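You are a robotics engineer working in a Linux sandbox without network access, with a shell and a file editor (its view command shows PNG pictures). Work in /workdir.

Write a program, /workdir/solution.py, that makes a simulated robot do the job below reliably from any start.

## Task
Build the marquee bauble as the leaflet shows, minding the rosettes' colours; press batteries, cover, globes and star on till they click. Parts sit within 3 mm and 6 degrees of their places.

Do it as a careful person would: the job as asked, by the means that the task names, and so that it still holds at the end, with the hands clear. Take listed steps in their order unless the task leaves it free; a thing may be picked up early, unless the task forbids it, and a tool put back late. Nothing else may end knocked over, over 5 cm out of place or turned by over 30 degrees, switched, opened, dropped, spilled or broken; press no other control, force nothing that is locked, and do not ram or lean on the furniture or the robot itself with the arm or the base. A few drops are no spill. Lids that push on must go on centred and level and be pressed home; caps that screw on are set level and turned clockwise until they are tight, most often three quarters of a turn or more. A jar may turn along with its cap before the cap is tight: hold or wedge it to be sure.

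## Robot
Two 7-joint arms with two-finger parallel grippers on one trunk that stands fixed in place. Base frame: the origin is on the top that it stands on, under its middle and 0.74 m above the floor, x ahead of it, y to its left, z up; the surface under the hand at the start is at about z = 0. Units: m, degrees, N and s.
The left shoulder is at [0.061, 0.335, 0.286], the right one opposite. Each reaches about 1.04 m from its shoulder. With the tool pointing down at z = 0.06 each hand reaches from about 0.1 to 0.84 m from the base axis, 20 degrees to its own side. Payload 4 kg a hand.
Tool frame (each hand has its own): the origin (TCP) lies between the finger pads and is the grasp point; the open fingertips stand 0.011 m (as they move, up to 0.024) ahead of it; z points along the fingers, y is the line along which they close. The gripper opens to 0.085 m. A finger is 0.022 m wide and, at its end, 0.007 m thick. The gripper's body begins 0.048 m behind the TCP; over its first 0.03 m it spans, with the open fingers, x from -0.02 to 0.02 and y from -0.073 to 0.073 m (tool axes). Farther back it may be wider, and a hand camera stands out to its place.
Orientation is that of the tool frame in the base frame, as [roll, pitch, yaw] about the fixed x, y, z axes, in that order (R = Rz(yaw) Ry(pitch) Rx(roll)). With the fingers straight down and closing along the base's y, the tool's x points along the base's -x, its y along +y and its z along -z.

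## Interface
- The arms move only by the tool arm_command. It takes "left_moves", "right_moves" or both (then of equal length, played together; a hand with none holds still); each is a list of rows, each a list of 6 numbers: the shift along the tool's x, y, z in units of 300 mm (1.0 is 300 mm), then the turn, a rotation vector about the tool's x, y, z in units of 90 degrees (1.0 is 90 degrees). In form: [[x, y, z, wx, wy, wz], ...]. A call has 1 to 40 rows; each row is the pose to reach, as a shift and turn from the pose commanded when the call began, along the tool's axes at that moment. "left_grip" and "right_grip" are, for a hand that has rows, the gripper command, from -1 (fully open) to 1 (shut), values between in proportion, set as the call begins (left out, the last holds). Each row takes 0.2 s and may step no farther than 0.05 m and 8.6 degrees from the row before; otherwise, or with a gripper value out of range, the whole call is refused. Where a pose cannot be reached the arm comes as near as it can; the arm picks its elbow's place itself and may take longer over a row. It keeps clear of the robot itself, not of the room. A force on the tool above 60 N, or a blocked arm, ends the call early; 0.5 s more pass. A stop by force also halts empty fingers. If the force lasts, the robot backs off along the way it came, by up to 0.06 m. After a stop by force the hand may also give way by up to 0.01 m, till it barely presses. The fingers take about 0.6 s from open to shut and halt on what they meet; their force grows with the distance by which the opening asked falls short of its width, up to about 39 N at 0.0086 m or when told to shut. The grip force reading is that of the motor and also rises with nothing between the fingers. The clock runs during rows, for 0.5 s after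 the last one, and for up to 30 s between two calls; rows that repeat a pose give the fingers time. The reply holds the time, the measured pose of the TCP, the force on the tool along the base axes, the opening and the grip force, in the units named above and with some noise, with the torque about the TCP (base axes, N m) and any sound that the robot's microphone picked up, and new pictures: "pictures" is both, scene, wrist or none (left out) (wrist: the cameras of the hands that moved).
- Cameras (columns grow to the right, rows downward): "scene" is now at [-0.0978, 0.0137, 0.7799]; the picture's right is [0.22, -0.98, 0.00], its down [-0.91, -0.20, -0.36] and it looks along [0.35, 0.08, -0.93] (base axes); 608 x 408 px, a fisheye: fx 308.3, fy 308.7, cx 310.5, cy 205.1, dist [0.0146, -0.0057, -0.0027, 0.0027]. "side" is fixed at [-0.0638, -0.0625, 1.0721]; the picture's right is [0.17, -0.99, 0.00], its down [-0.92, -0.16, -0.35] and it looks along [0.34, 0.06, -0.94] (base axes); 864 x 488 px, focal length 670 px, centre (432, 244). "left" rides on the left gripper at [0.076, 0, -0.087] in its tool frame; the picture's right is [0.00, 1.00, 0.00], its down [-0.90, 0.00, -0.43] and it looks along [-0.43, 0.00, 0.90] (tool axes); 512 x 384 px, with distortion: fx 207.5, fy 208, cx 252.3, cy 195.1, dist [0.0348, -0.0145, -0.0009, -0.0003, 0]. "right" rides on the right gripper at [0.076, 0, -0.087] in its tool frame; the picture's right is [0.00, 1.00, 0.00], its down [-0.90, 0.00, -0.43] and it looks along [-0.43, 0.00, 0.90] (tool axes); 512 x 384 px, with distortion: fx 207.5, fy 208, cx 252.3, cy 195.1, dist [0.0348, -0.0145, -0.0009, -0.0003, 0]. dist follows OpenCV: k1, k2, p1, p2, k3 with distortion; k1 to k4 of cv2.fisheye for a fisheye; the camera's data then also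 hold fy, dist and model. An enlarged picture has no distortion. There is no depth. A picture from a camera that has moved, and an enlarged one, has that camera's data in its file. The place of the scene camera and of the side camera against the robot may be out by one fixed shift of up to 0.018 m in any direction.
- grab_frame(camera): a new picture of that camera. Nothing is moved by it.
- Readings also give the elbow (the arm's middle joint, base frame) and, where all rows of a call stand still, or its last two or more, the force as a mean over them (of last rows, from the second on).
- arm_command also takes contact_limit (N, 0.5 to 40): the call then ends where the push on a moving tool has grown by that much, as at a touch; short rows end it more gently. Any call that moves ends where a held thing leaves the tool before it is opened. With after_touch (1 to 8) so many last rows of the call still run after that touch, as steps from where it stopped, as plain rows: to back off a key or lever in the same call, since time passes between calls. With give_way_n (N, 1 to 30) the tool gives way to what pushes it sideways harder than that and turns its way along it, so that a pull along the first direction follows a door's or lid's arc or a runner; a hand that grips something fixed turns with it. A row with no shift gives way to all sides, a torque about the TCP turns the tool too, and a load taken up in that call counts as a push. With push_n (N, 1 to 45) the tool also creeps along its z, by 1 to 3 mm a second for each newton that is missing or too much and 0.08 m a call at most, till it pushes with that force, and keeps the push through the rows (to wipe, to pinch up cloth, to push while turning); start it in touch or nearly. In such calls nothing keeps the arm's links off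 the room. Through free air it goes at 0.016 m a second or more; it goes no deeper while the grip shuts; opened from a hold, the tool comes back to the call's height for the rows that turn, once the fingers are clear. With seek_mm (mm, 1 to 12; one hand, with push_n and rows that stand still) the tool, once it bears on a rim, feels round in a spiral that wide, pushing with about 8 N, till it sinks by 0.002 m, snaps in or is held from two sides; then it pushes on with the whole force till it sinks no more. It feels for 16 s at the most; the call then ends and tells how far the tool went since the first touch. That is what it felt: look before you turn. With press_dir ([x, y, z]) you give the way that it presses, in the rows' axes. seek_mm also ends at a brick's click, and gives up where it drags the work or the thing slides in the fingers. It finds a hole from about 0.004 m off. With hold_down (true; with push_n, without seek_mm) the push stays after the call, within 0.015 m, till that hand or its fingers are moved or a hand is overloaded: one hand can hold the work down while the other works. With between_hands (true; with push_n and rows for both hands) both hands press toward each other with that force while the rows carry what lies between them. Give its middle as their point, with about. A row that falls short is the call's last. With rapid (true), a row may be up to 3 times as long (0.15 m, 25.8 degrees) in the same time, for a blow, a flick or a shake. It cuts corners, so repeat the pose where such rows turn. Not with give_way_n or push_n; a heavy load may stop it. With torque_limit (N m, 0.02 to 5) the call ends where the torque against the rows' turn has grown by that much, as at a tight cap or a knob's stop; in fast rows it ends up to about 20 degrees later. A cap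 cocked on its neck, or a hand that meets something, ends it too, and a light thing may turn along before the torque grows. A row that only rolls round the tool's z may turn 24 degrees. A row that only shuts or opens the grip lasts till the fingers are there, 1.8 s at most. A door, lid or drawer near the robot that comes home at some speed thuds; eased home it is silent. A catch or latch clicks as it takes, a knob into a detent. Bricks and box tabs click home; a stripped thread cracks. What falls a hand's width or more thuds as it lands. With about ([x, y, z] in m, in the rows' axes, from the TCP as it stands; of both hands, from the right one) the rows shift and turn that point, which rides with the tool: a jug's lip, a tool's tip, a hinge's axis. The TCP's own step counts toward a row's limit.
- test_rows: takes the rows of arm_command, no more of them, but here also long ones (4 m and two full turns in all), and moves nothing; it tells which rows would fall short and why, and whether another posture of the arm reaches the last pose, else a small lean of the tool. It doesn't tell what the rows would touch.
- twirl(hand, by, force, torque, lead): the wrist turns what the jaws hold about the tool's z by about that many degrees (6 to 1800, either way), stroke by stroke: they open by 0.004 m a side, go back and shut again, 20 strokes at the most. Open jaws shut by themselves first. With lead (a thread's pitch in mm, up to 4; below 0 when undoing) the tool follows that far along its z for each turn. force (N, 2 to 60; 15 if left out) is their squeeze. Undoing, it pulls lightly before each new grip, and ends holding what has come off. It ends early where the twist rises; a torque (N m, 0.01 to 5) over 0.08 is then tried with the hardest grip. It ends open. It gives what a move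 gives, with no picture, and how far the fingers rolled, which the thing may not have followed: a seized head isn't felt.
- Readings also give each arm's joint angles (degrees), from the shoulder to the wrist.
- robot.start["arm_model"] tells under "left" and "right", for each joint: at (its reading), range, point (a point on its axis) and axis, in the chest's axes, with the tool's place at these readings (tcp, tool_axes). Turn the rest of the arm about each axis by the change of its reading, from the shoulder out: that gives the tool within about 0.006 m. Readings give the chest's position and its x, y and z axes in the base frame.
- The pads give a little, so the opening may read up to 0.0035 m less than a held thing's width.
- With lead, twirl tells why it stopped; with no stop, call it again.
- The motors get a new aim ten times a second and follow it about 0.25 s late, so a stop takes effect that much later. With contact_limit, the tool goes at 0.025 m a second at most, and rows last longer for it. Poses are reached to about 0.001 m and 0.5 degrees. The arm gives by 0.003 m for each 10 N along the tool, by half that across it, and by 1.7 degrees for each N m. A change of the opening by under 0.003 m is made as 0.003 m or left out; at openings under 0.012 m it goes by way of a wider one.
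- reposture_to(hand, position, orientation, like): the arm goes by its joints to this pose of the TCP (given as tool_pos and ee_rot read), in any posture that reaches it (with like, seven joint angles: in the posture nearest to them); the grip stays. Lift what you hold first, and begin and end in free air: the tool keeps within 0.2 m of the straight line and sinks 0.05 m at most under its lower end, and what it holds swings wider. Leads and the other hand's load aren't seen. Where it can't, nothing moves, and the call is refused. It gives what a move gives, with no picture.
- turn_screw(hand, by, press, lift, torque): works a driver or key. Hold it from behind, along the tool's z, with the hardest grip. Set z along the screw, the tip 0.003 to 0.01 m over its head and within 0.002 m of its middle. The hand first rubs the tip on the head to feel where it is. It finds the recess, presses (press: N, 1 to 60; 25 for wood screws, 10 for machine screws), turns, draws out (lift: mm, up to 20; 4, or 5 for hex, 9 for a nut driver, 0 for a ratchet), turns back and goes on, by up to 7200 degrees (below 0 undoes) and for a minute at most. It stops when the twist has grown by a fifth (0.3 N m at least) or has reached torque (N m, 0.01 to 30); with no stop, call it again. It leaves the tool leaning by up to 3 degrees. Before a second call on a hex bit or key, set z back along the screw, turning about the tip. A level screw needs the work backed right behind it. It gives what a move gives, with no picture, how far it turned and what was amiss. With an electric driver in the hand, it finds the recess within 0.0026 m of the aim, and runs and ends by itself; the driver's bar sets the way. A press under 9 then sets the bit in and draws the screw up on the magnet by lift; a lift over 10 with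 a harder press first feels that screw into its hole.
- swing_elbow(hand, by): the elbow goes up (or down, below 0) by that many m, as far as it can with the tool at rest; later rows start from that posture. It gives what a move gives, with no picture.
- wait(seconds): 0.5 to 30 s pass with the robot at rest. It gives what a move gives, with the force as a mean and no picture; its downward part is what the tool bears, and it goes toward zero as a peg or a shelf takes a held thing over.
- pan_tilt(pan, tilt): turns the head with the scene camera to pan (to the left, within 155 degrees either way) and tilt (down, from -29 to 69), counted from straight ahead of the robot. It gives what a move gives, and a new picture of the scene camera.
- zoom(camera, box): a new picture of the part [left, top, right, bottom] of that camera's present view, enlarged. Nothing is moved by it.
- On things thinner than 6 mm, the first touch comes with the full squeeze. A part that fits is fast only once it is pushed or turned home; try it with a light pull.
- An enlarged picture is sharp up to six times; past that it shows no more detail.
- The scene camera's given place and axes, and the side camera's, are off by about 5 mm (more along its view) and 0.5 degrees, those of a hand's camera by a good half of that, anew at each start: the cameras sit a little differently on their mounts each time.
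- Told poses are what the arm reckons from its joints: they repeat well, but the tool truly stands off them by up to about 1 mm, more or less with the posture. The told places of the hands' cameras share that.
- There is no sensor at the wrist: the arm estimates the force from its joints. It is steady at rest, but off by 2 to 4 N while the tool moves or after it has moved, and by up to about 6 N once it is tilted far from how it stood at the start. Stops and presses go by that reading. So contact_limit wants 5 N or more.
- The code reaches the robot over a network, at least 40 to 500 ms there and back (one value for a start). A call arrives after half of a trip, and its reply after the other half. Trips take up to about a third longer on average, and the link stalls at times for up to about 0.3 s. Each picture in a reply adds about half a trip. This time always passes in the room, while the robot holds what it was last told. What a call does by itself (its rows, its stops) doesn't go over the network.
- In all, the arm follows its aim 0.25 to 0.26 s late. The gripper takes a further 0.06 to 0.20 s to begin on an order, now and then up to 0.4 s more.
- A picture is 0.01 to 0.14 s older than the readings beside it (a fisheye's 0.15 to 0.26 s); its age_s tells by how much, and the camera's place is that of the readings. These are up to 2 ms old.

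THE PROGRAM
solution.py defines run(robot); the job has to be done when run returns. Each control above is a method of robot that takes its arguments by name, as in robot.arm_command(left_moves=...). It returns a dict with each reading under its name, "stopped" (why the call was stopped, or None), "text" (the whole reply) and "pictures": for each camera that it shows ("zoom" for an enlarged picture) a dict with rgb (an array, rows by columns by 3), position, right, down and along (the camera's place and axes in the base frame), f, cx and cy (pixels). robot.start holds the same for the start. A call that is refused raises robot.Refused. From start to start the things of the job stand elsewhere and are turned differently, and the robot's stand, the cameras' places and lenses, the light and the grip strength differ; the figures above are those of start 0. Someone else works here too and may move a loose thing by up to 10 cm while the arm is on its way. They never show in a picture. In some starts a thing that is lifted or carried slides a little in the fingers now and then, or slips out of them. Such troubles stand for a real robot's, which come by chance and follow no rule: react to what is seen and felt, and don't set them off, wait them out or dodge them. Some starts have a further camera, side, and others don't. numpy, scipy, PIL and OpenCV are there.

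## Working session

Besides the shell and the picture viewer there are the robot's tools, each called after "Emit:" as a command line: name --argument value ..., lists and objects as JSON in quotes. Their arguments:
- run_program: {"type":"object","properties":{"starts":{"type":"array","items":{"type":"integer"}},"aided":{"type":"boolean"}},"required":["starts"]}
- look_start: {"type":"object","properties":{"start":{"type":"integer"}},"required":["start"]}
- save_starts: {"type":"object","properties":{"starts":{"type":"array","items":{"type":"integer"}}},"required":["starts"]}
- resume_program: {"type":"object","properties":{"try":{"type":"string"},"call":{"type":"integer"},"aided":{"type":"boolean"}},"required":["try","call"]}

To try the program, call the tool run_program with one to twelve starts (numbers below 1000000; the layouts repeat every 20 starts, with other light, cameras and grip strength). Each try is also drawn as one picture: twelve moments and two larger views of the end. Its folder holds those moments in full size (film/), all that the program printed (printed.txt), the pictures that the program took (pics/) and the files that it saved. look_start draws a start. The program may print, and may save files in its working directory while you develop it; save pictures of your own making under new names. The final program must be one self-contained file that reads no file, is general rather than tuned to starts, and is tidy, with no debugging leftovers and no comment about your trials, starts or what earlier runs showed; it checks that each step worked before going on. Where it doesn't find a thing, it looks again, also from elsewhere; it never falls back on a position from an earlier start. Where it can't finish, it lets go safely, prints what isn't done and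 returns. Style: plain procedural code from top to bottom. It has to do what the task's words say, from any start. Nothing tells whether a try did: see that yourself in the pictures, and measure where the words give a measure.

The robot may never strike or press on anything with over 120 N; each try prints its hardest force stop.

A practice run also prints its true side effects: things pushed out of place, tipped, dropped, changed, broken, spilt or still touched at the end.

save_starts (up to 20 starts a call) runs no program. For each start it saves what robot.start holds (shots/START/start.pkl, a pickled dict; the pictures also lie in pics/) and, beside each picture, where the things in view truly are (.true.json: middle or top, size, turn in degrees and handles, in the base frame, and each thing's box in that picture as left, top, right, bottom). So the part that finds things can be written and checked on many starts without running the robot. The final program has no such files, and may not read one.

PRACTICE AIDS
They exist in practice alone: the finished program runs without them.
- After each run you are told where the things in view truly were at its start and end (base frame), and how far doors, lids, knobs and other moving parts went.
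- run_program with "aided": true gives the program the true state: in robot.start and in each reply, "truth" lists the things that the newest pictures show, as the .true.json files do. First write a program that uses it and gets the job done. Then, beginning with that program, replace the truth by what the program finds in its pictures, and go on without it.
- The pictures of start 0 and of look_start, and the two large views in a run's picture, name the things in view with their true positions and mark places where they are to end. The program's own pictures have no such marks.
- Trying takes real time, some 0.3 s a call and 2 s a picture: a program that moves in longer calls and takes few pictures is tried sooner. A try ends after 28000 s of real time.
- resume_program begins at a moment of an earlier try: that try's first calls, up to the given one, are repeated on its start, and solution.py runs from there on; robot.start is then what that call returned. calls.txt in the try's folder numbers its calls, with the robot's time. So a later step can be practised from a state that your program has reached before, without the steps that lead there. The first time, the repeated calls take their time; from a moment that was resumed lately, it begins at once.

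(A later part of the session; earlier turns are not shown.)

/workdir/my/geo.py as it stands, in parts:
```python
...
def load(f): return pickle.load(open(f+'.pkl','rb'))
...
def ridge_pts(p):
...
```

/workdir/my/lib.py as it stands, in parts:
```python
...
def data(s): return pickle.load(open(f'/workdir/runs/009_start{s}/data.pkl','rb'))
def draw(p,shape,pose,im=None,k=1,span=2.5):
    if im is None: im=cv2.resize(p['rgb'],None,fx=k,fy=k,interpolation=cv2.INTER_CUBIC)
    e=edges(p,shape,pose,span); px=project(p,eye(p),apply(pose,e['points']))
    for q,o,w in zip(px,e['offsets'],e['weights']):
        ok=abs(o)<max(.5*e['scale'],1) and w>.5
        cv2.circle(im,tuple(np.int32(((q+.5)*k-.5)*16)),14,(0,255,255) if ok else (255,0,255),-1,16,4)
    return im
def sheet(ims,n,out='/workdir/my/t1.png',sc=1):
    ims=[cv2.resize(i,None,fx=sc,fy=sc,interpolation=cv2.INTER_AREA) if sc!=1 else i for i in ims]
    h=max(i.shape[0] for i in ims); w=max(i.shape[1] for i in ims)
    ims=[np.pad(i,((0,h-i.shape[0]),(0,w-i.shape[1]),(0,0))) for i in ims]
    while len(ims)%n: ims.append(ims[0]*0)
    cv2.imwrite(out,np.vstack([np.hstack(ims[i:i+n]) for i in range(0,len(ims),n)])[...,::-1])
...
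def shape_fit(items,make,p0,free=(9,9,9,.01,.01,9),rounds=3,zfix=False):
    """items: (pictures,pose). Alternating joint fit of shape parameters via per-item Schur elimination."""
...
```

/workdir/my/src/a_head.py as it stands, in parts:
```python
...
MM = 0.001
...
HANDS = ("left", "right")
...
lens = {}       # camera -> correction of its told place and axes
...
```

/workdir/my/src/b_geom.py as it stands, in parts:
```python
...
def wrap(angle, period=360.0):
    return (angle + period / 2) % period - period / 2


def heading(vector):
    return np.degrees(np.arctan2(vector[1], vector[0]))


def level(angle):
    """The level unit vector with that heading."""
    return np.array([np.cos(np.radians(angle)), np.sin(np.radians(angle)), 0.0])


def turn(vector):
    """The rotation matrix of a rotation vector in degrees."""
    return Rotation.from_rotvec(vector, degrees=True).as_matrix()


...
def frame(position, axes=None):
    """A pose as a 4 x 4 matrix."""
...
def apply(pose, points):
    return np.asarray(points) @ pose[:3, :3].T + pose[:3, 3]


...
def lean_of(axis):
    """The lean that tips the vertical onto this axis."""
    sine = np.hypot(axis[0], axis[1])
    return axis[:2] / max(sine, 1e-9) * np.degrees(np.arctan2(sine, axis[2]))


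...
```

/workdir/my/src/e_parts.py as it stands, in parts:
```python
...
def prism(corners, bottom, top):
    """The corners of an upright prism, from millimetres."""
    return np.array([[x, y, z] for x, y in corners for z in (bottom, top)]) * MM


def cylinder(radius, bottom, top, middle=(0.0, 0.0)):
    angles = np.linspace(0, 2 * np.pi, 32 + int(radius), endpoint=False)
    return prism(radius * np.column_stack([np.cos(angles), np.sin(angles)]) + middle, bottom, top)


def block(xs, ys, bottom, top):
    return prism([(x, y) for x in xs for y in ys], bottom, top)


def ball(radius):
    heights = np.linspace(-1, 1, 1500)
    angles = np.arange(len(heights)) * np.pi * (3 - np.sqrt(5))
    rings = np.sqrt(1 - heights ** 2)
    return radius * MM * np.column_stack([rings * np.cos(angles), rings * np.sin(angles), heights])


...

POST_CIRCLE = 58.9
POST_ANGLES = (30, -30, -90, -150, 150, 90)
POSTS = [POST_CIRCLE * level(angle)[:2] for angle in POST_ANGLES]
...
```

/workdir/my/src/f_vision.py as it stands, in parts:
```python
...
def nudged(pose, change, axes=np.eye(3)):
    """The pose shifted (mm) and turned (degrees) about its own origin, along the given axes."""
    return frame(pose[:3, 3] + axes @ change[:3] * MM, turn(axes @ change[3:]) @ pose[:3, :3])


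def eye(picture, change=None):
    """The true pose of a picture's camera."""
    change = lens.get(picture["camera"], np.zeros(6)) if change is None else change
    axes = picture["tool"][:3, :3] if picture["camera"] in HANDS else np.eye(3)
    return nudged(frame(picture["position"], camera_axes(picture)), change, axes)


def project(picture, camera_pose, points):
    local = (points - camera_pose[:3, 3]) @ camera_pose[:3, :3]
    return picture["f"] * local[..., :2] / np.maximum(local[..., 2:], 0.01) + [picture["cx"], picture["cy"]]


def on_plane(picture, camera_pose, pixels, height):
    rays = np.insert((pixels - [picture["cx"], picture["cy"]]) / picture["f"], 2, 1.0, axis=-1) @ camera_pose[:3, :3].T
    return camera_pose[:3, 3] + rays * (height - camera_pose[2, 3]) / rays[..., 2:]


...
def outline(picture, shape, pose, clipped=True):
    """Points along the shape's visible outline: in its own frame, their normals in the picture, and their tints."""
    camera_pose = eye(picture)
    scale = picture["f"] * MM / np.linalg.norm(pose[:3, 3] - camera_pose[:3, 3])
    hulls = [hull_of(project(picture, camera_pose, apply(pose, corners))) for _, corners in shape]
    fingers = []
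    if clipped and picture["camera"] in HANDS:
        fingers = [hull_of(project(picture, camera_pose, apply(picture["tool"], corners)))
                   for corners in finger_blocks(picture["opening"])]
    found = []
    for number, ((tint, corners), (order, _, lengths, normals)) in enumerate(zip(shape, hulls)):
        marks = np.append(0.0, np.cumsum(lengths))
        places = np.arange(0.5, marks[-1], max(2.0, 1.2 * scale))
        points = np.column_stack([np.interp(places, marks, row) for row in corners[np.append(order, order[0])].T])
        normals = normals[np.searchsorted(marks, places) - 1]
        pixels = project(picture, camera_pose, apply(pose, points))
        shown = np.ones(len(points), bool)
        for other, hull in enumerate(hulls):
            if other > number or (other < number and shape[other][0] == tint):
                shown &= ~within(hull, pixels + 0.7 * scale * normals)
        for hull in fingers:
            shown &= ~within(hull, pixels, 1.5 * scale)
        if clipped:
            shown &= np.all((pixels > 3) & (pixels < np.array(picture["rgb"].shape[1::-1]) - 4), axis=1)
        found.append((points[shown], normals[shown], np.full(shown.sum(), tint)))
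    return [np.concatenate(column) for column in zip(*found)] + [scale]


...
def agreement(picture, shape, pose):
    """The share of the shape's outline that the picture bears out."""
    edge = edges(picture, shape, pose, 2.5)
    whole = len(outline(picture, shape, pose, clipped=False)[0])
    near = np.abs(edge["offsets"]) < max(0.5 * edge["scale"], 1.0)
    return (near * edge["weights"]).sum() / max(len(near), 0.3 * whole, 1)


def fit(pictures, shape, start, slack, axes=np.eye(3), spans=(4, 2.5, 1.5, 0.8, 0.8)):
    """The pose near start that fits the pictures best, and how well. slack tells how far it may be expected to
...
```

View /workdir/my/t1.png

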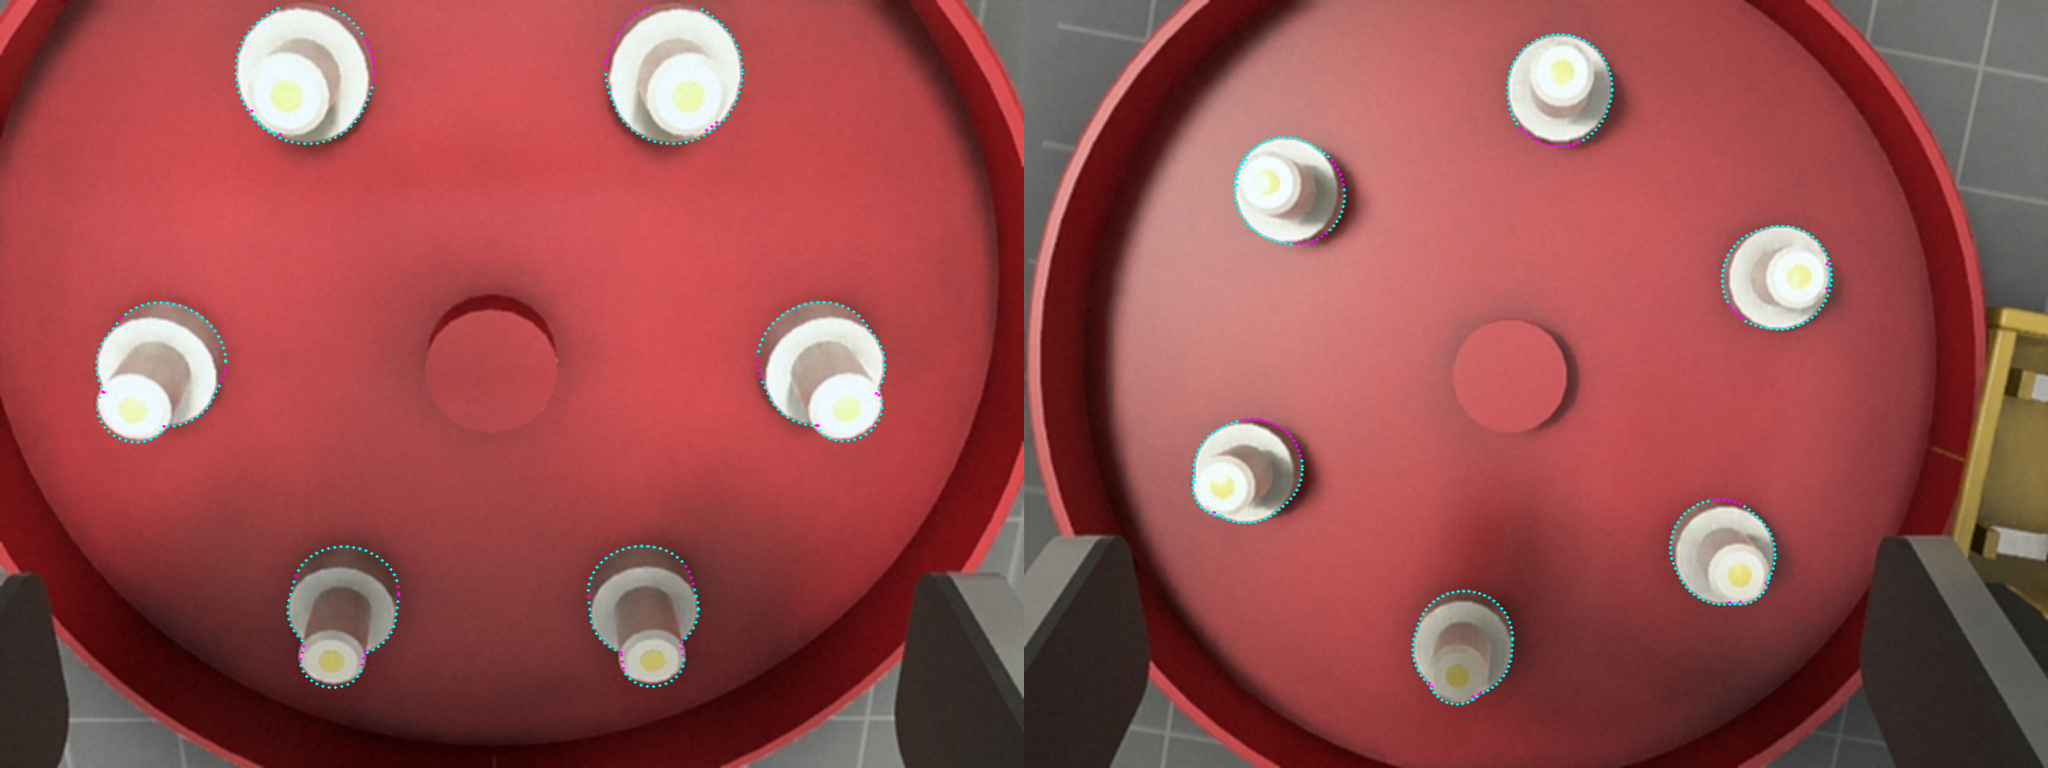

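```bash
cd /workdir/my; python3 - <<'E'
import re
s=open('src/f_vision.py').read()
s=s.replace("""        shown = np.ones(len(points), bool)
""","""        shown = np.full(len(points), tint is not None)
""").replace("np.full(shown.sum(), tint)))","np.full(shown.sum(), str(tint))))")
open('src/f_vision.py','w').write(s)
E
cat > t_cal2.py <<'E'
from lib import *
cal=pickle.load(open('cal.pkl','rb'))
fl=lambda r:[("light",cylinder(r,16.35,16.4)),(None,cylinder(6.5,16.4,32))]
led=lambda r:[("gold",cylinder(r,32.95,33))]
obs={}; itf=[]; itl=[]; ims=[]
for s in S:
    D=data(s)
    for h in HANDS:
        lens[h],pose=cal[s,h]; o=[]
        for i in range(3):
            p=D[f'cal_{h}{i}']; im=None
            for k,c in enumerate(POSTS):
                for j,(sh,z) in enumerate(((fl(10.3),16.4),(led(2.5),33))):
                    st=pose@frame([c[0]*MM,c[1]*MM,0])
                    ps,q=fit([p],sh,st,(3,3,.01,.01,.01,.01),spans=(2,1,.8))
                    if s==17 and h=='right': im=draw(p,sh,ps,im,k=2)
                    if q>.8: o.append(({a:b for a,b in p.items() if a not in('rgb','channels')},k,j,project(p,eye(p),apply(ps,[0,0,z*MM]))))
            if im is not None: ims.append(im)
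        obs[s,h]=o; print(s,h,sum(x[2]==0 for x in o),sum(x[2]==1 for x in o),end='; ')
pickle.dump(obs,open('obs.pkl','wb')); sheet(ims[:2],2)
E
python3 t_cal2.py
cat > t_cal3.py <<'E'
from lib import *
cal=pickle.load(open('cal.pkl','rb')); obs=pickle.load(open('obs.pkl','rb'))
def res(x,o,pose,g,fs):
    ps=nudged(pose,np.r_[x[:3],0,0,x[3]]); r=[]
    cams={}
    for p,k,j,uv in o:
        if id(p) not in cams: cams[id(p)]=eye(p,x[4:10])
        P=apply(ps,np.r_[g[0]*level(POST_ANGLES[k])[:2],(16.4,16.4+g[1])[j]]*MM)
        r+=list((project(dict(p,f=p['f']*(1+x[10]/100)),cams[id(p)],P)-uv)/2.8)
    return np.r_[np.array(r)/.15,x[4:7]/5,x[7:10]/.5,x[10]/fs]
for fs in (1e-3,1):
  for g in ((58.9,16.6),(58,16.6),(60,16.6),(58.9,17.2),(58.9,16.0)):
    X=[];c=0
    for (s,h),o in obs.items():
        pose=cal[s,h][1].copy(); pose[2,3]=0
        r=least_squares(res,np.zeros(11),args=(o,pose,g,fs),loss='soft_l1'); X.append(r.x); c+=r.cost
    X=np.array(X); print(fs,g,round(c,1),'\n  mean',X.mean(0),'\n  sd  ',X.std(0), 'zL,zR',X[::2,2].mean().round(2),X[1::2,2].mean().round(2))
E
python3 t_cal3.py
```

```text
0 left 18 2; 0 right 18 1; 2 left 18 1; 2 right 18 1; 4 left 18 1; 4 right 18 2; 5 left 18 1; 5 right 18 1; 7 left 18 0; 7 right 18 0; 10 left 18 2; 10 right 18 2; 12 left 18 1; 12 right 18 0; 15 left 18 0; 15 right 18 2; 16 left 18 0; 16 right 18 1; 17 left 18 0; 17 right 18 1; 0.001 (58.9, 16.6) 85.9 
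  mean [-0.02  0.    1.36 -0.04 -1.9   0.48  2.82 -0.04 -0.06  0.05  0.  ] 
  sd   [0.02 0.02 0.79 0.14 1.6  1.47 2.63 0.15 0.14 0.29 0.  ] zL,zR 1.98 0.75
0.001 (58, 16.6) 101.9 
  mean [ 0.    0.01  1.46 -0.04 -3.28  0.46  5.67 -0.04 -0.06  0.05  0.  ] 
  sd   [0.03 0.02 0.79 0.14 1.57 1.44 2.59 0.15 0.14 0.29 0.  ] zL,zR 2.08 0.84
0.001 (60, 16.6) 76.2 
  mean [-0.04 -0.01  1.25 -0.04 -0.21  0.49 -0.66 -0.03 -0.07  0.05  0.  ] 
  sd   [0.02 0.02 0.8  0.14 1.63 1.5  2.68 0.14 0.14 0.29 0.  ] zL,zR 1.86 0.64
0.001 (58.9, 17.2) 104.5 
  mean [-0.01  0.    1.35 -0.04 -1.95  0.47  2.79 -0.04 -0.05  0.05  0.  ] 
  sd   [0.02 0.02 0.8  0.14 1.59 1.47 2.63 0.15 0.14 0.29 0.  ] zL,zR 1.97 0.73
0.001 (58.9, 16.0) 76.5 
  mean [-0.02  0.    1.38 -0.04 -1.84  0.48  2.85 -0.03 -0.08  0.05  0.  ] 
  sd   [0.02 0.02 0.79 0.14 1.62 1.48 2.64 0.14 0.14 0.29 0.  ] zL,zR 1.99 0.78
1 (58.9, 16.6) 84.9 
  mean [-0.02  0.    1.35 -0.04 -1.7   0.48  2.47 -0.04 -0.07  0.05  0.2 ] 
  sd   [0.02 0.02 0.79 0.14 1.62 1.47 2.53 0.15 0.14 0.29 0.15] zL,zR 1.96 0.74
1 (58, 16.6) 100.1 
  mean [ 0.    0.01  1.43 -0.04 -2.96  0.47  5.11 -0.04 -0.07  0.05  0.32] 
  sd   [0.03 0.02 0.79 0.14 1.59 1.45 2.57 0.15 0.14 0.29 0.16] zL,zR 2.05 0.82
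1 (60, 16.6) 75.9 
  mean [-0.04 -0.01  1.25 -0.04 -0.19  0.49 -0.7  -0.03 -0.07  0.05  0.03] 
  sd   [0.02 0.02 0.8  0.14 1.66 1.5  2.54 0.14 0.14 0.29 0.15] zL,zR 1.85 0.64
1 (58.9, 17.2) 103.0 
  mean [-0.01  0.    1.33 -0.04 -1.69  0.47  2.35 -0.04 -0.06  0.05  0.25] 
  sd   [0.02 0.02 0.8  0.14 1.58 1.47 2.56 0.15 0.14 0.29 0.17] zL,zR 1.95 0.71
1 (58.9, 16.0) 75.8 
  mean [-0.02  0.    1.37 -0.04 -1.68  0.48  2.57 -0.03 -0.09  0.05  0.16] 
  sd   [0.02 0.02 0.79 0.14 1.66 1.48 2.53 0.14 0.13 0.29 0.15] zL,zR 1.97 0.77
```

View /workdir/my/t1.png

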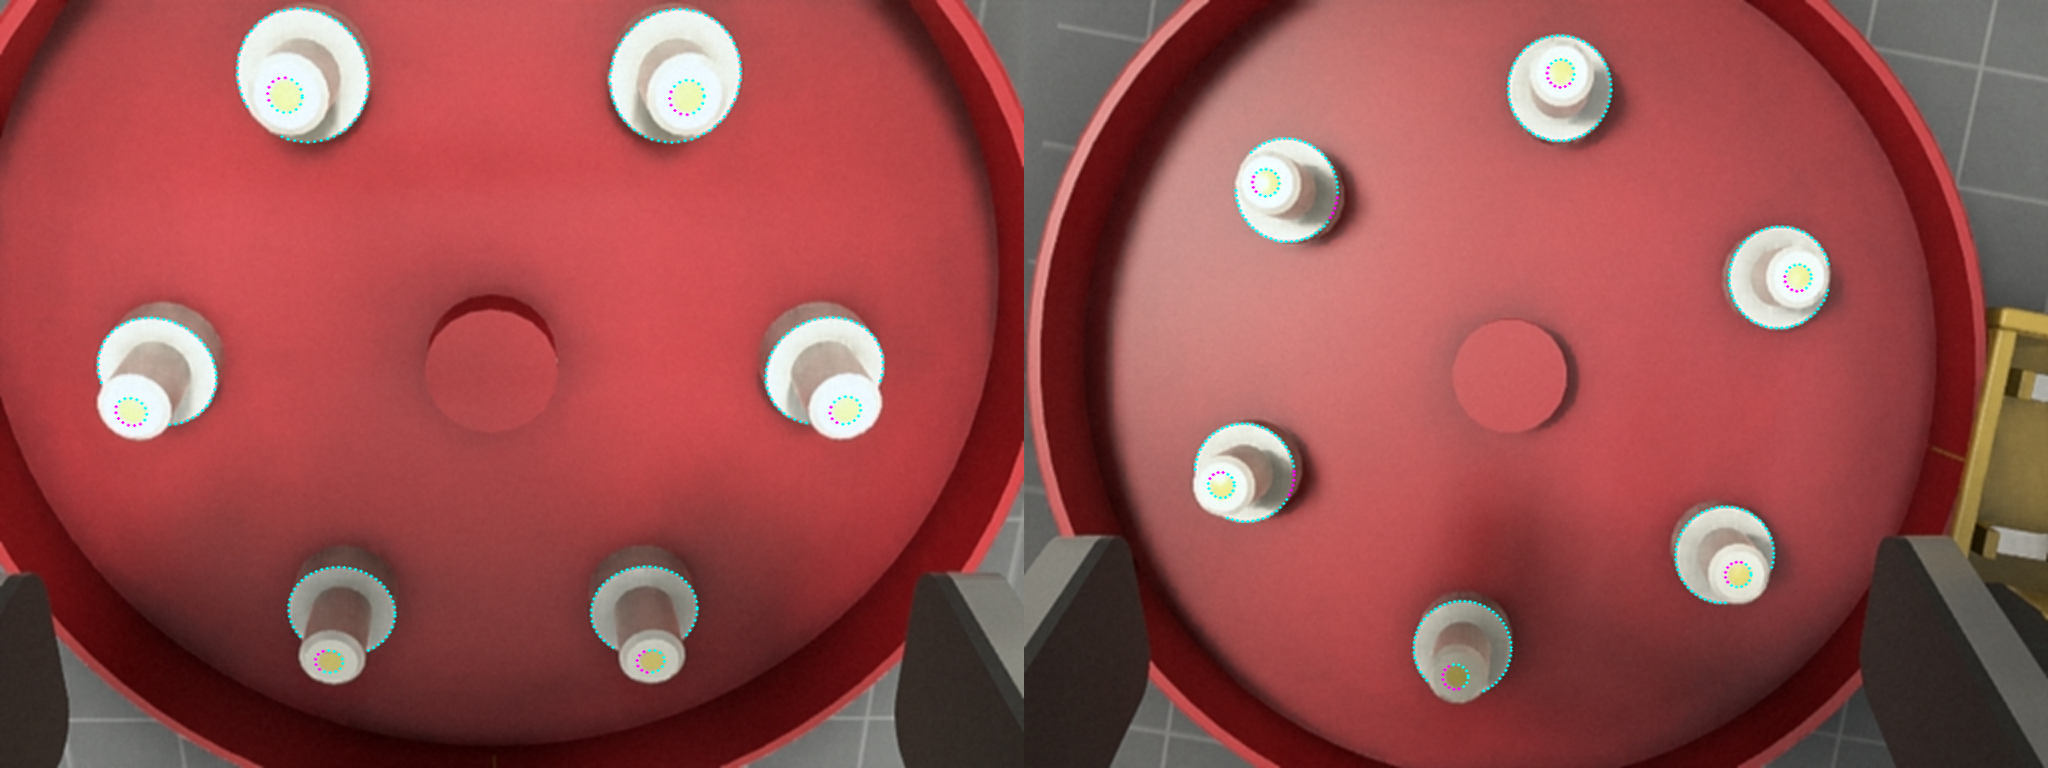

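```bash
cd /workdir/my; sed -i 's/POST_CIRCLE = 58.9/POST_CIRCLE = 60.0/' src/e_parts.py; cat > t_cal4.py <<'E'
from lib import *
import geo
fl=lambda r,z:[x for c in POSTS for x in (("light",cylinder(r,z-.05,z,c)),(None,cylinder(6.5,z,z+15.5,c)))]
out={}; items=[]; dz=[]
for s in S:
    D=data(s); ty=np.mean([t['centre'][1] for t in D['truth'] if t['name']=='paper rosette'])+0.2508
    for h in HANDS:
        lens.clear()
        pics=[D[f'cal_{h}{i}'] for i in range(3)]
        pose,q=fit(pics,fl(10.3,17),frame([.353,ty,0]),(9,9,.01,.05,.05,3,3,3,4,.4,.4,.4),spans=(7,5,3,1.5,.8,.8))
        out[s,h]=(lens[h],pose); R=[]
        for key in (('cover','bat0') if h=='left' else ('ros0','ros1')):
            p=D[key]; uv=geo.ridge_pts(p); P=on_plane(p,eye(p),uv,.006)[:,:2]/MM; P=P[(P[:,0]>255)&(P[:,0]<528)]; c=P.mean(0)
            ph=np.angle(np.exp(2j*np.pi*(P-c)/25).mean(0))*25/2/np.pi
            def r(x):
                Q=(P-c)@np.array([[1+x[2],x[3]],[-x[3],1+x[2]]])-x[:2]; d=wrap(Q,25); return d[np.arange(len(d)),np.abs(d).argmin(1)]
            x=least_squares(r,np.r_[ph,0,0],loss='cauchy',f_scale=.3,x_scale=[1,1,.01,.01]).x
            R.append(-x[2]*(eye(p)[2,3]-.006)/MM)
        dz.append(R)
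        print(s,h[0],(pose[:3,3]-[.353,ty,0])/MM,round(heading(pose[:,0]),2),lens[h],round(q,2),'mat higher by',np.array(R))
print(np.median(dz[::2],0),np.median(dz[1::2],0))
E
python3 t_cal4.py
```

```text
0 l [-2.   -0.56  0.  ] -0.05 [ 2.96  1.33 -0.3  -0.1  -0.06  0.01] 0.96 mat higher by [2.37 2.74]
0 r [-2.06 -0.4  -0.  ] -0.06 [ 1.3   1.34 -4.05 -0.06 -0.13 -0.05] 0.69 mat higher by [2.54 2.22]
2 l [-1.69 -0.24  0.  ] -0.15 [-2.13  0.39  5.52  0.06 -0.3   0.02] 0.83 mat higher by [2.05 2.26]
2 r [-1.85  0.04  0.  ] 0.2 [-1.24 -1.39  0.19  0.   -0.16  0.02] 0.73 mat higher by [2.58 1.93]
4 l [-1.65 -0.85  0.  ] 0.06 [-0.02 -0.92  3.05 -0.05 -0.06  0.04] 0.71 mat higher by [1.9  2.74]
4 r [-1.71 -1.34  0.  ] -0.34 [ 0.64  3.51  0.63  0.1  -0.18 -0.06] 0.75 mat higher by [2.41 1.7 ]
5 l [-0.29 -1.07  0.  ] -0.56 [ 3.42  1.01  1.89 -0.13 -0.11  0.03] 0.89 mat higher by [2.12 2.67]
5 r [-0.57 -0.29 -0.  ] 0.16 [-0.06  0.39 -0.23  0.03 -0.15 -0.01] 0.69 mat higher by [2.81 2.57]
7 l [-0.68  0.51  0.  ] -0.09 [-1.13 -2.75  5.28  0.03 -0.08 -0.03] 0.77 mat higher by [2.04 2.65]
7 r [-1.24  0.16 -0.  ] 0.08 [-0.85 -0.48  1.98  0.02 -0.19 -0.11] 0.84 mat higher by [2.06 2.01]
10 l [-1.71 -0.38  0.  ] -0.16 [ 1.78  1.36 -0.24 -0.08 -0.07  0.1 ] 0.79 mat higher by [2.18 2.95]
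10 r [-1.36 -0.04  0.  ] -0.01 [-2.14  0.19 -0.32 -0.   -0.41 -0.01] 0.79 mat higher by [2.22 2.07]
12 l [-0.43 -1.47  0.  ] 0.34 [ 1.38  0.46  3.13 -0.1  -0.15 -0.14] 0.8 mat higher by [1.97 2.13]
12 r [-0.46 -0.83  0.  ] -0.2 [-1.21 -0.31 -0.81  0.3  -0.39  0.01] 0.66 mat higher by [2.57 2.16]
15 l [-1.14 -1.8   0.  ] -0.11 [ 0.73  0.67  5.   -0.02 -0.35  0.02] 0.78 mat higher by [2.23 2.57]
15 r [-0.73 -1.39  0.  ] -0.06 [-1.38 -0.43 -1.34 -0.01 -0.47 -0.05] 0.88 mat higher by [2.5 2.2]
16 l [-0.49 -1.74  0.  ] -0.13 [-0.69  0.58 -2.55  0.09 -0.48  0.04] 0.74 mat higher by [2.25 2.22]
16 r [-0.48 -0.89 -0.  ] 0.05 [-1.01  0.35 -4.55 -0.09 -0.07  0.03] 0.66 mat higher by [2.32 2.38]
17 l [-1.98 -0.48  0.  ] -0.19 [ 0.63  1.06 -1.28  0.02 -0.22  0.  ] 0.59 mat higher by [2.23 2.65]
17 r [-1.51 -0.93  0.  ] 0.02 [-2.57  2.98  0.13 -0.2  -0.27 -0.09] 0.77 mat higher by [2.31 2.04]
[2.15 2.65] [2.45 2.11]
```

```bash
cd /workdir/my; cat >> t_cal4.py <<'E'
pickle.dump(out,open('cal.pkl','wb'))
for s in S[:6]:
    D=data(s); lens['right']=out[s,'right'][0]; A=[]
    for key in ['ros0','ros1','ros2']+[f'globe{i}' for i in range(6)]:
        p=D[key]
        if abs(p['tool'][2,2])<.9999: continue
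        uv=geo.ridge_pts(p); P=on_plane(p,eye(p),uv,.006)[:,:2]/MM; c=np.array(p['truth']['centre'][:2])/MM
        P=P[np.linalg.norm(P-c,axis=1)<40]
        z=np.exp(2j*np.pi*(P-c)/25.3).mean(0)
        A.append(np.r_[c+np.angle(z)*25.3/2/np.pi,abs(z)])
    A=np.array(A); g=np.arange(24.5,26,.01)
    print(s,[round(g[np.argmax([abs((A[:,2+k]**2*np.exp(2j*np.pi*A[:,k]/q)).sum()) for q in g])],2) for k in (0,1)])
E
python3 t_cal4.py | tail -6
```

```text
0 [np.float64(25.74), np.float64(25.3)]
2 [np.float64(25.37), np.float64(25.44)]
4 [np.float64(25.33), np.float64(25.4)]
5 [np.float64(25.78), np.float64(25.48)]
7 [np.float64(25.49), np.float64(25.35)]
10 [np.float64(25.26), np.float64(25.77)]
```

```bash
cd /workdir/my; cat > t_shape.py <<'E'
from lib import *
import lib
_eye=eye
def eye2(p,change=None): return _eye(p,p['lens'] if change is None and 'lens' in p else change)
lib.eye=eye2
def fl(p): return [x for c in POSTS for x in (("light",cylinder(10,17.95,18,c)*[1,1,1] if 0 else (cylinder(10,17.95,18)*[p[0]/10,p[0]/10,1]+np.r_[c*MM,0])),(None,cylinder(6.6,18,33,c)),("gold",cylinder(2,p[2]-.05,p[2])*[p[1]/2,p[1]/2,1]+np.r_[c*MM,0]))]
DD={s:data(s) for s in S}; p=[10.1,2.1,33.7]
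for rnd in range(2):
  out={}; items=[]
  for s in S:
    D=DD[s]; ty=np.mean([t['centre'][1] for t in D['truth'] if t['name']=='paper rosette'])+0.2508
    for h in HANDS:
        lens.clear()
        pics=[D[f'cal_{h}{i}'] for i in range(3)]
        for x in pics: x.pop('lens',0)
        pose,q=fit(pics,fl(p),frame([.352,ty,0]),(9,9,.4 if rnd else .01,.05,.05,3,3,3,4,.4,.4,.4),spans=(7,5,3,1.5,.8,.8))
        out[s,h]=(lens[h],pose)
        for x in pics: x['lens']=lens[h]
        items.append((pics,pose))
        if rnd: print(s,h[0],(pose[:3,3]-[.352,ty,0])/MM,round(heading(pose[:,0]),2),lens[h],round(q,2))
  if not rnd: p,_=shape_fit(items[::3],fl,p,free=(9,9,.01,.01,.01,9),rounds=2)
pickle.dump(out,open('cal.pkl','wb'))
E
time python3 t_shape.py
```

```text
 params [10.26  2.14 33.93] +- [0.01 0.02 0.08]
 params [10.34  2.17 34.03] +- [0.01 0.02 0.07]
0 l [-1.   -0.52 -0.1 ] -0.03 [ 2.91  1.37 -1.42 -0.08 -0.01 -0.  ] 0.98
0 r [-1.05 -0.49 -0.57] -0.12 [ 1.75  1.22 -4.38 -0.11 -0.22 -0.03] 0.77
2 l [-0.67 -0.22  0.05] -0.14 [-2.04  0.57  4.3   0.11 -0.29  0.01] 0.96
2 r [-0.85 -0.08 -0.44] 0.13 [-1.   -1.52 -0.38 -0.05 -0.19  0.05] 0.85
4 l [-0.63 -0.76  0.49] 0.03 [ 0.17 -0.74  1.59 -0.01 -0.09  0.07] 0.93
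4 r [-0.7  -1.47 -0.4 ] -0.36 [ 1.02  3.49  0.1   0.09 -0.26 -0.06] 0.87
5 l [ 0.72 -0.99 -0.34] -0.48 [ 3.47  0.74  1.07 -0.17 -0.09 -0.05] 0.96
5 r [ 0.43 -0.34 -0.67] 0.11 [ 0.38  0.45 -0.44  0.03 -0.24  0.01] 0.79
7 l [0.33 0.56 0.29] -0.14 [-0.97 -2.51  3.9   0.07 -0.09  0.02] 0.94
7 r [-0.26  0.11 -0.65] 0.07 [-0.57 -0.45  1.58  0.04 -0.23 -0.1 ] 0.9
10 l [-0.71 -0.33  0.16] -0.11 [ 1.83  1.37 -1.56 -0.05 -0.04  0.06] 0.94
10 r [-0.34 -0.1  -0.06] -0.0 [-2.01 -0.15 -1.43 -0.09 -0.41 -0.03] 0.88
12 l [ 0.58 -1.41 -0.25] 0.35 [ 1.59  0.77  2.29 -0.03 -0.17 -0.13] 0.9
12 r [ 0.56 -0.97 -0.33] -0.26 [-0.73 -0.25 -1.28  0.3  -0.5   0.05] 0.75
15 l [-0.11 -1.69 -0.27] -0.07 [ 0.95  0.61  4.22 -0.02 -0.37 -0.01] 0.9
15 r [ 0.28 -1.48 -0.38] -0.09 [-1.31 -0.49 -2.1  -0.04 -0.45 -0.04] 0.96
16 l [ 0.51 -1.71  0.09] -0.13 [-0.4   0.61 -3.76  0.1  -0.52  0.04] 0.85
16 r [ 0.57 -0.91 -0.63] 0.02 [-0.64 -0.01 -4.88 -0.18 -0.14  0.02] 0.76
17 l [-0.99 -0.49  0.32] -0.2 [ 0.85  0.98 -2.7   0.01 -0.24 -0.  ] 0.74
17 r [-0.5  -1.04 -0.45] -0.03 [-2.32  2.94 -0.44 -0.23 -0.31 -0.07] 0.9
real	0m19.724s
user	0m19.226s
sys	0m0.535s
```

```bash
cd /workdir/my; cat > t_shape2.py <<'E'
from lib import *
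import lib
_eye=eye
def eye2(p,change=None): return _eye(p,p['lens'] if change is None and 'lens' in p else change)
lib.eye=eye2
cal=pickle.load(open('cal.pkl','rb')); DD={s:data(s) for s in S}
for s,D in DD.items():
    for k,p in D.items():
        if isinstance(p,dict) and p.get('camera') in HANDS: p['lens']=cal[s,p['camera']][0]
def cyl(r,a,b,c=(0,0)): return cylinder(40,a,b)*[r/40,r/40,1]+np.r_[np.array(c)*MM,0]
def multi(p,sh,starts,free):
    return max((fit([p],sh,st,free,spans=(8,5,2.5,1)) for st in starts),key=lambda r:r[1])[0]
ims=[]
def go(name,items,make,p0,free):
    print(name); p,poses=shape_fit(items,make,p0,free,rounds=3)
    print('  q',np.array([agreement(i[0][0],make(p),ps) for i,ps in zip(items,poses)]))
    ims.append(draw(items[1][0][0],make(p),poses[1])); return p,poses
def vs(items,poses):
    d=np.array([ps[:3,3]-i[0][0]['truth']['centre'] for i,ps in zip(items,poses)])/MM; print('  vs truth',d.mean(0),d.std(0))
what=sys.argv[1:]
flat=(9,9,.01,.01,.01,20)
if 'tray' in what:
    it=[([DD[s][k] for k in ('box','cover','cal_left1','cal_left2')],cal[s,'left'][1]) for s in S]
    go('tray',it,lambda p:[("gold",block((p[0],p[1]),(-p[2],p[2]),p[3],p[4])),("red",cyl(p[5],p[6],p[7]))],[91.5,157.5,30.5,6,30.5,95.5,6,34.5],(.2,.2,.1,.01,.01,.1))
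if 'bat' in what:
    it=[([DD[s][k]],frame(np.r_[DD[s][k]['truth']['centre'][:2],.0132],turn([0,0,-90]))) for s in S for k in ('bat0','bat1')]
    vs(it,go('bat',it,lambda p:[("blue",cyl(p[0],-p[1],p[1])[:,[2,0,1]])],[7.2,24],flat)[1])
if 'ros' in what:
    for k,t in (('ros0','red'),('ros1','green'),('ros2','gold')):
        it=[([DD[s][k]],frame(np.r_[DD[s][k]['truth']['centre'][:2],.0155])) for s in S]
        vs(it,go('ros',it,lambda p:[(t,cyl(p[0],-2,2))],[20],flat)[1])
if 'cover' in what:
    it=[([DD[s]['cover']],cal[s,'left'][1]@frame([.12,.147,.0165])) for s in (0,2,7,10,12,16,17)]
    it=[(a,multi(a[0],SHAPES['cover'],[b],flat)) for a,b in it]
    p,ps=go('cover',it,lambda p:[("gold",block((-p[0],p[0]),(-p[1],p[1]),-3,0))],[33,27.5],flat)
    print(np.array([np.r_[(np.linalg.inv(cal[s,'left'][1])@x)[:3,3]/MM,heading(x[:,0])] for s,x in zip((0,2,7,10,12,16,17),ps)]))
if 'star' in what:
    it=[]
    for s in S:
        p=DD[s]['star']; t=p['truth']; 
        if t['tilt']<2: it.append(([p],multi(p,SHAPES['star'],[frame(np.r_[t['centre'][:2],t['foot_top_z'][1]],turn([0,0,a]))@frame([0,0,-.00275]) for a in range(0,72,18)],flat)))
    def st(p): return [("gold",prism([c[:2] for c in (p[0]*level(a),p[1]*level(a+36),np.zeros(3),p[1]*level(a-36))],2.75-p[2],2.75)) for a in range(0,360,72)]
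    p,ps=go('star',it,st,[24,12,5.5],flat); vs(it,ps); print([round(wrap(heading(x[:,0])-i[0][0]['truth']['yaw'],72)) for x,i in zip(ps,it)])
if 'insert' in what:
    it=[]; fr=(9,9,.3,9,9,30)
    for s in S:
        p=DD[s]['insert']; t=p['truth']
        it.append(([p],multi(p,SHAPES['insert'],[frame(np.array(t['centre'])-[0,0,.0075],turn([0,0,t['yaw']+a])) for a in (0,30)],fr)))
    p,ps=go('insert',it,lambda p:[("light",cylinder(91,-.05,0)*[p[0]/91,p[0]/91,1])]+[("dark",cyl(p[1],-.05,0,p[2]*level(a)[:2])) for a in POST_ANGLES]+[("wood",cyl(p[3],0,p[4]))],[91,7,60,8.85,17],(9,9,9,9,9,30))
    for x,i in zip(ps,it): t=i[0][0]['truth']; print((apply(x,[0,0,.0075])-t['centre'])/MM,lean_of(x[:3,2]),t['tilt'],round(wrap(heading(x[:,0])-t['yaw'],60),1),t['foot_top_z'])
if 'globe' in what:
    it=[]
    for s in S:
      for k in range(6):
        p=DD[s][f'globe{k}']; t=p['truth']
        if t['centre'][2]<.0175 or not 76<t['tilt']<82 or len(it)>11: continue
        sts=[frame(np.r_[t['centre'][:2],.0195],turn([0,0,a])@turn([0,80,0]))@frame([0,0,.003]) for a in range(0,360,30)]
        for x in sts: x[2,3]=.0195
        it.append(([p],multi(p,SHAPES['globe'],sts,(9,9,.01,20,20,20))))
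    p,ps=go('globe',it,lambda p:[("any",ball(p[0])),("any",cyl(p[1],-p[2],-9))],[13.75,9,19.5],(9,9,.01,20,20,20))
    for x,i in zip(ps,it): t=i[0][0]['truth']; print((apply(x,[0,0,-.003])-t['centre'])/MM,np.linalg.norm(lean_of(x[:3,2])).round(1),t['tilt'])
sheet(ims,3)
E
time python3 t_shape2.py tray bat ros cover star insert globe
```

```text
tray
 params [ 91.67 157.44  31.01   7.08  29.97  95.62   5.83  33.24] +- [0.21 0.09 0.11 0.33 0.46 0.04 0.2  0.16]
 params [ 91.84 157.42  31.29   7.66  29.68  95.83   6.27  31.46] +- [0.17 0.09 0.1  0.31 0.46 0.04 0.19 0.16]
 params [ 92.05 157.5   31.37   7.71  29.47  96.06   6.71  29.92] +- [0.15 0.08 0.09 0.28 0.44 0.03 0.19 0.11]
  q [0.35 0.55 0.5  0.48 0.32 0.45 0.32 0.48 0.55 0.46]
bat
 params [ 7.1  24.15] +- [0.01 0.03]
 params [ 7.08 24.19] +- [0.01 0.03]
 params [ 7.08 24.2 ] +- [0.01 0.03]
  q [0.94 0.9  0.93 0.93 0.96 0.95 0.95 0.92 0.97 0.94 0.94 0.93 0.94 0.94 0.95 0.93 0.95 0.92 0.92 0.91]
  vs truth [-0.15  0.17  0.2 ] [0.71 0.55 0.  ]
ros
 params [19.89] +- [0.02]
 params [19.85] +- [0.02]
 params [19.83] +- [0.02]
  q [0.91 0.9  0.91 0.91 0.91 0.91 0.9  0.91 0.91 0.89]
  vs truth [ 0.04  0.49 -0.5 ] [0.51 0.62 0.  ]
ros
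 params [19.85] +- [0.02]
 params [19.8] +- [0.02]
 params [19.78] +- [0.02]
  q [0.88 0.88 0.87 0.88 0.89 0.92 0.86 0.92 0.89 0.91]
  vs truth [ 0.09  0.44 -0.5 ] [0.54 0.53 0.  ]
ros
 params [19.98] +- [0.02]
 params [19.97] +- [0.02]
 params [19.96] +- [0.02]
  q [0.89 0.91 0.91 0.88 0.88 0.9  0.88 0.9  0.87 0.88]
  vs truth [ 0.11  0.5  -0.5 ] [0.5  0.54 0.  ]
cover
 params [33.62 27.86] +- [0.63 0.35]
 params [33.9  28.34] +- [0.04 0.08]
 params [33.91 28.41] +- [0.03 0.02]
  q [0.99 0.99 0.99 0.99 0.99 1.   0.99]
[[120.3  148.11  16.5   -0.04]
 [119.68 148.13  16.5   -0.12]
 [118.94 147.97  16.5   -0.17]
 [119.98 147.75  16.5   -0.02]
 [120.69 147.55  16.5    0.38]
 [119.5  148.61  16.5   -0.06]
 [119.26 148.09  16.5   -0.23]]
star
 params [24.16 12.72  3.81] +- [0.11 0.11 0.35]
 params [24.56 13.32  1.79] +- [0.09 0.08 0.29]
 params [24.8  13.55  0.81] +- [0.07 0.05 0.21]
  q [1.   1.   1.   0.99 0.61 0.82 0.9  0.97 0.95]
  vs truth [-0.61  1.07  4.25] [1.97 1.33 0.  ]
[18, 18, 18, 18, 19, 17, 18, 18, 18]
insert
 params [90.99  6.88 59.91  8.75 16.93] +- [1.19 0.1  0.79 0.13 0.36]
 params [91.    6.85 59.9   8.71 16.93] +- [1.19 0.09 0.78 0.13 0.33]
 params [91.09  6.84 59.95  8.7  16.95] +- [1.19 0.09 0.78 0.13 0.33]
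  q [0.89 0.93 0.87 0.87 0.9  0.85 0.86 0.9  0.86 0.81]
[-0.77  0.13 -0.44] [0.02 5.16] 5 -29.6 [-0.003, 0.041]
[-0.47  0.73  0.26] [0.03 5.07] 5 -29.9 [0.005, 0.042]
[-0.64 -0.32  0.24] [-0.    5.22] 5 29.9 [-0.003, 0.041]
[0.43 0.15 0.03] [-0.03  5.03] 5 29.3 [-0.003, 0.04]
[-0.23  0.7  -0.09] [-0.04  4.34] 4 29.6 [0.0, 0.035]
[-0.29 -0.23 -0.14] [0.14 5.15] 5 29.7 [-0.001, 0.042]
[ 0.98 -0.23 -0.09] [0.15 5.35] 5 -29.9 [0.003, 0.041]
[ 0.03 -1.01 -0.06] [-0.03  5.23] 5 30.0 [0.0, 0.04]
[ 0.62 -0.69  0.33] [0.01 5.32] 5 -29.9 [-0.001, 0.042]
[-1.51 -0.17  0.58] [0.12 5.09] 5 29.9 [0.002, 0.04]
globe
 params [13.53  9.05 19.46] +- [0.02 0.03 0.07]
 params [13.51  9.07 19.45] +- [0.02 0.03 0.06]
 params [13.51  9.07 19.45] +- [0.02 0.03 0.06]
  q [1.   0.99 1.   0.98 0.99 1.   1.   1.   0.83 0.99 1.   1.  ]
[-1.03  0.42 -0.26] 75.4 77
[-0.25 -0.3  -0.21] 76.2 77
[-0.9   0.23 -0.25] 75.6 77
[-0.69  0.39 -0.16] 77.2 77
[-0.5  -0.21 -0.17] 77.1 77
[-0.51  0.23 -0.23] 75.9 77
[-0.94  1.19 -0.27] 75.1 77
[-1.2   0.72 -0.25] 75.5 77
[-0.63  0.11 -0.58] 69.0 77
[-0.54  0.47  0.23] 84.8 77
[-0.52 -0.9   0.95] 79.4 80
[-0.84 -0.14  0.95] 79.4 80
real	0m28.525s
user	0m27.678s
sys	0m0.710s
```

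View /workdir/my/t1.png

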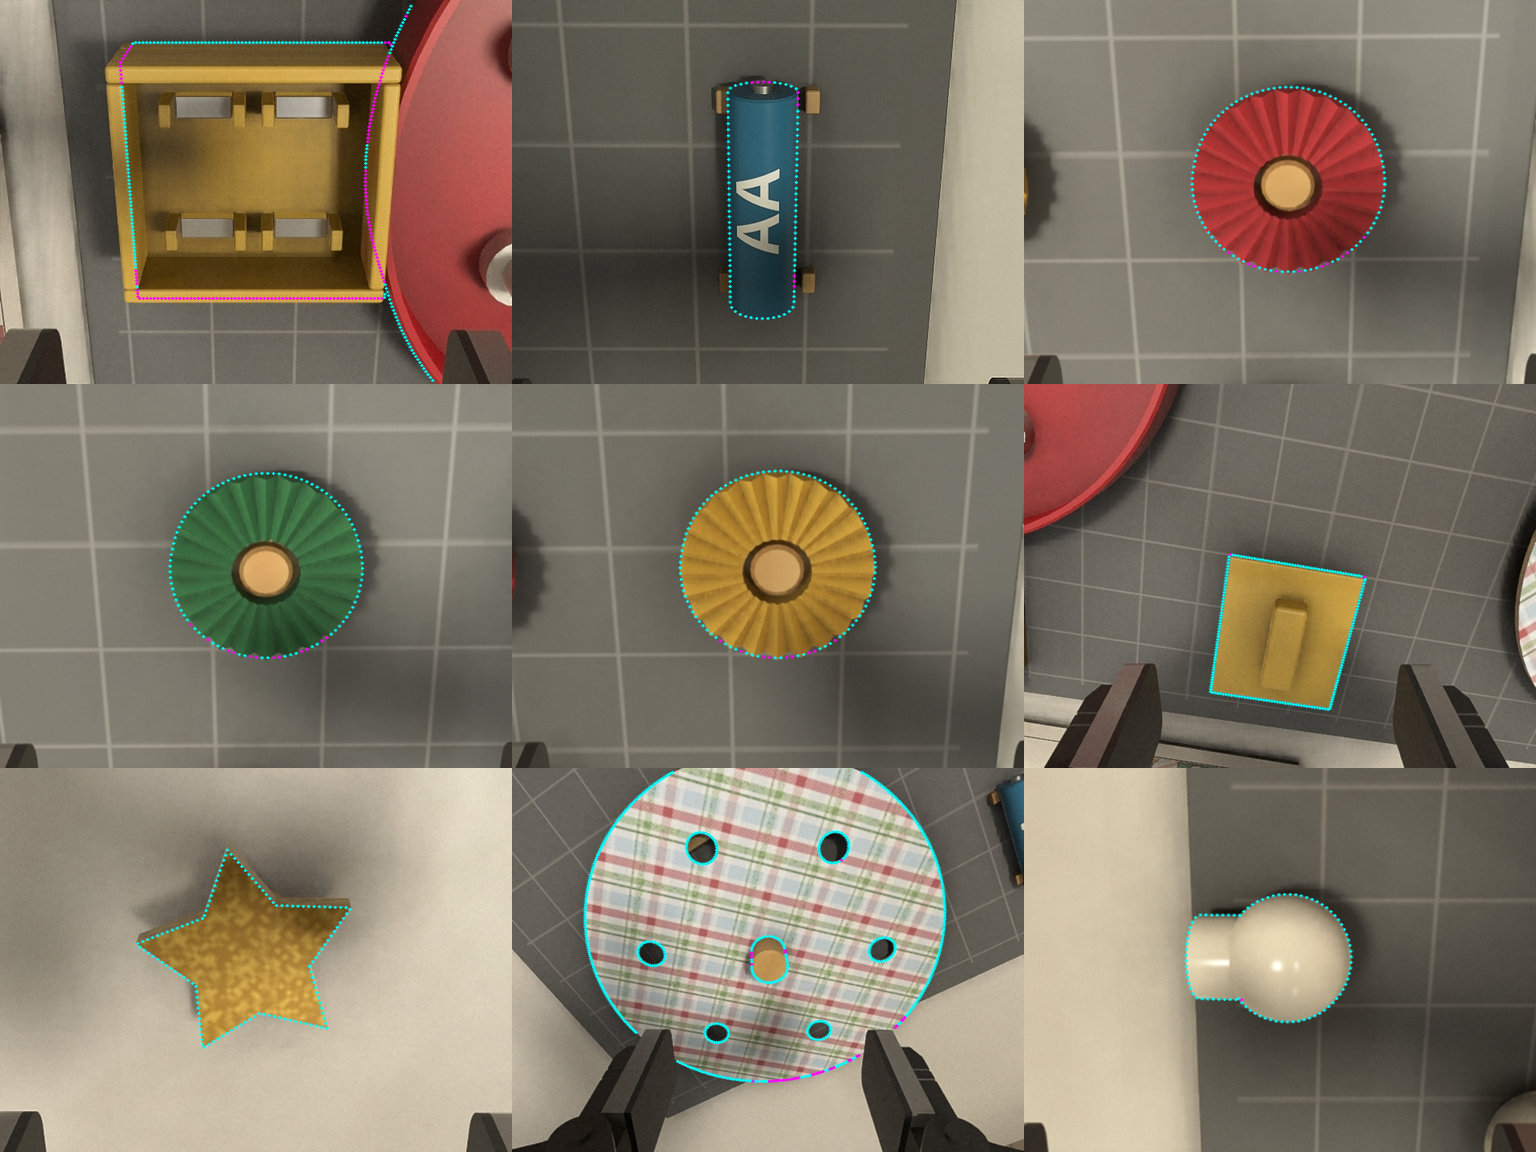

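```bash
cd /workdir/my; python3 - <<'E'
s=open('t_shape2.py').read()
a=s.index("    go('tray'"); b=s.index("if 'bat'")
s=s[:a]+"""    mk=lambda p:[("red",cylinder(95,p[6],p[7])*[p[5]/95,p[5]/95,1]),("gold",block((p[0],p[1]),(-p[2],p[2]),p[3],p[4]))]
    p,ps=go('tray',it,mk,[93,161.5,31.5,6,32,96.5,6,33],(1,1,.1,.01,.01,.2))
    for n in (1,4):
      for k in range(4): ims.append(draw(it[n][0][k],mk(p),ps[n]))
"""+s[b:]
open('t_shape2.py','w').write(s)
E
python3 t_shape2.py tray
```

```text
tray
 params [ 93.24 161.49  31.32   6.28  32.23  96.59   7.39  32.5 ] +- [0.08 0.07 0.07 0.21 0.17 0.06 0.28 0.18]
 params [ 93.31 161.43  31.17   6.48  32.35  96.61   7.78  32.18] +- [0.07 0.07 0.07 0.2  0.16 0.06 0.22 0.18]
 params [ 93.29 161.36  31.07   6.61  32.36  96.6    7.97  31.78] +- [0.07 0.07 0.06 0.18 0.14 0.06 0.22 0.17]
  q [0.94 0.98 0.89 0.46 0.43 0.93 0.9  0.96 0.43 0.83]
```

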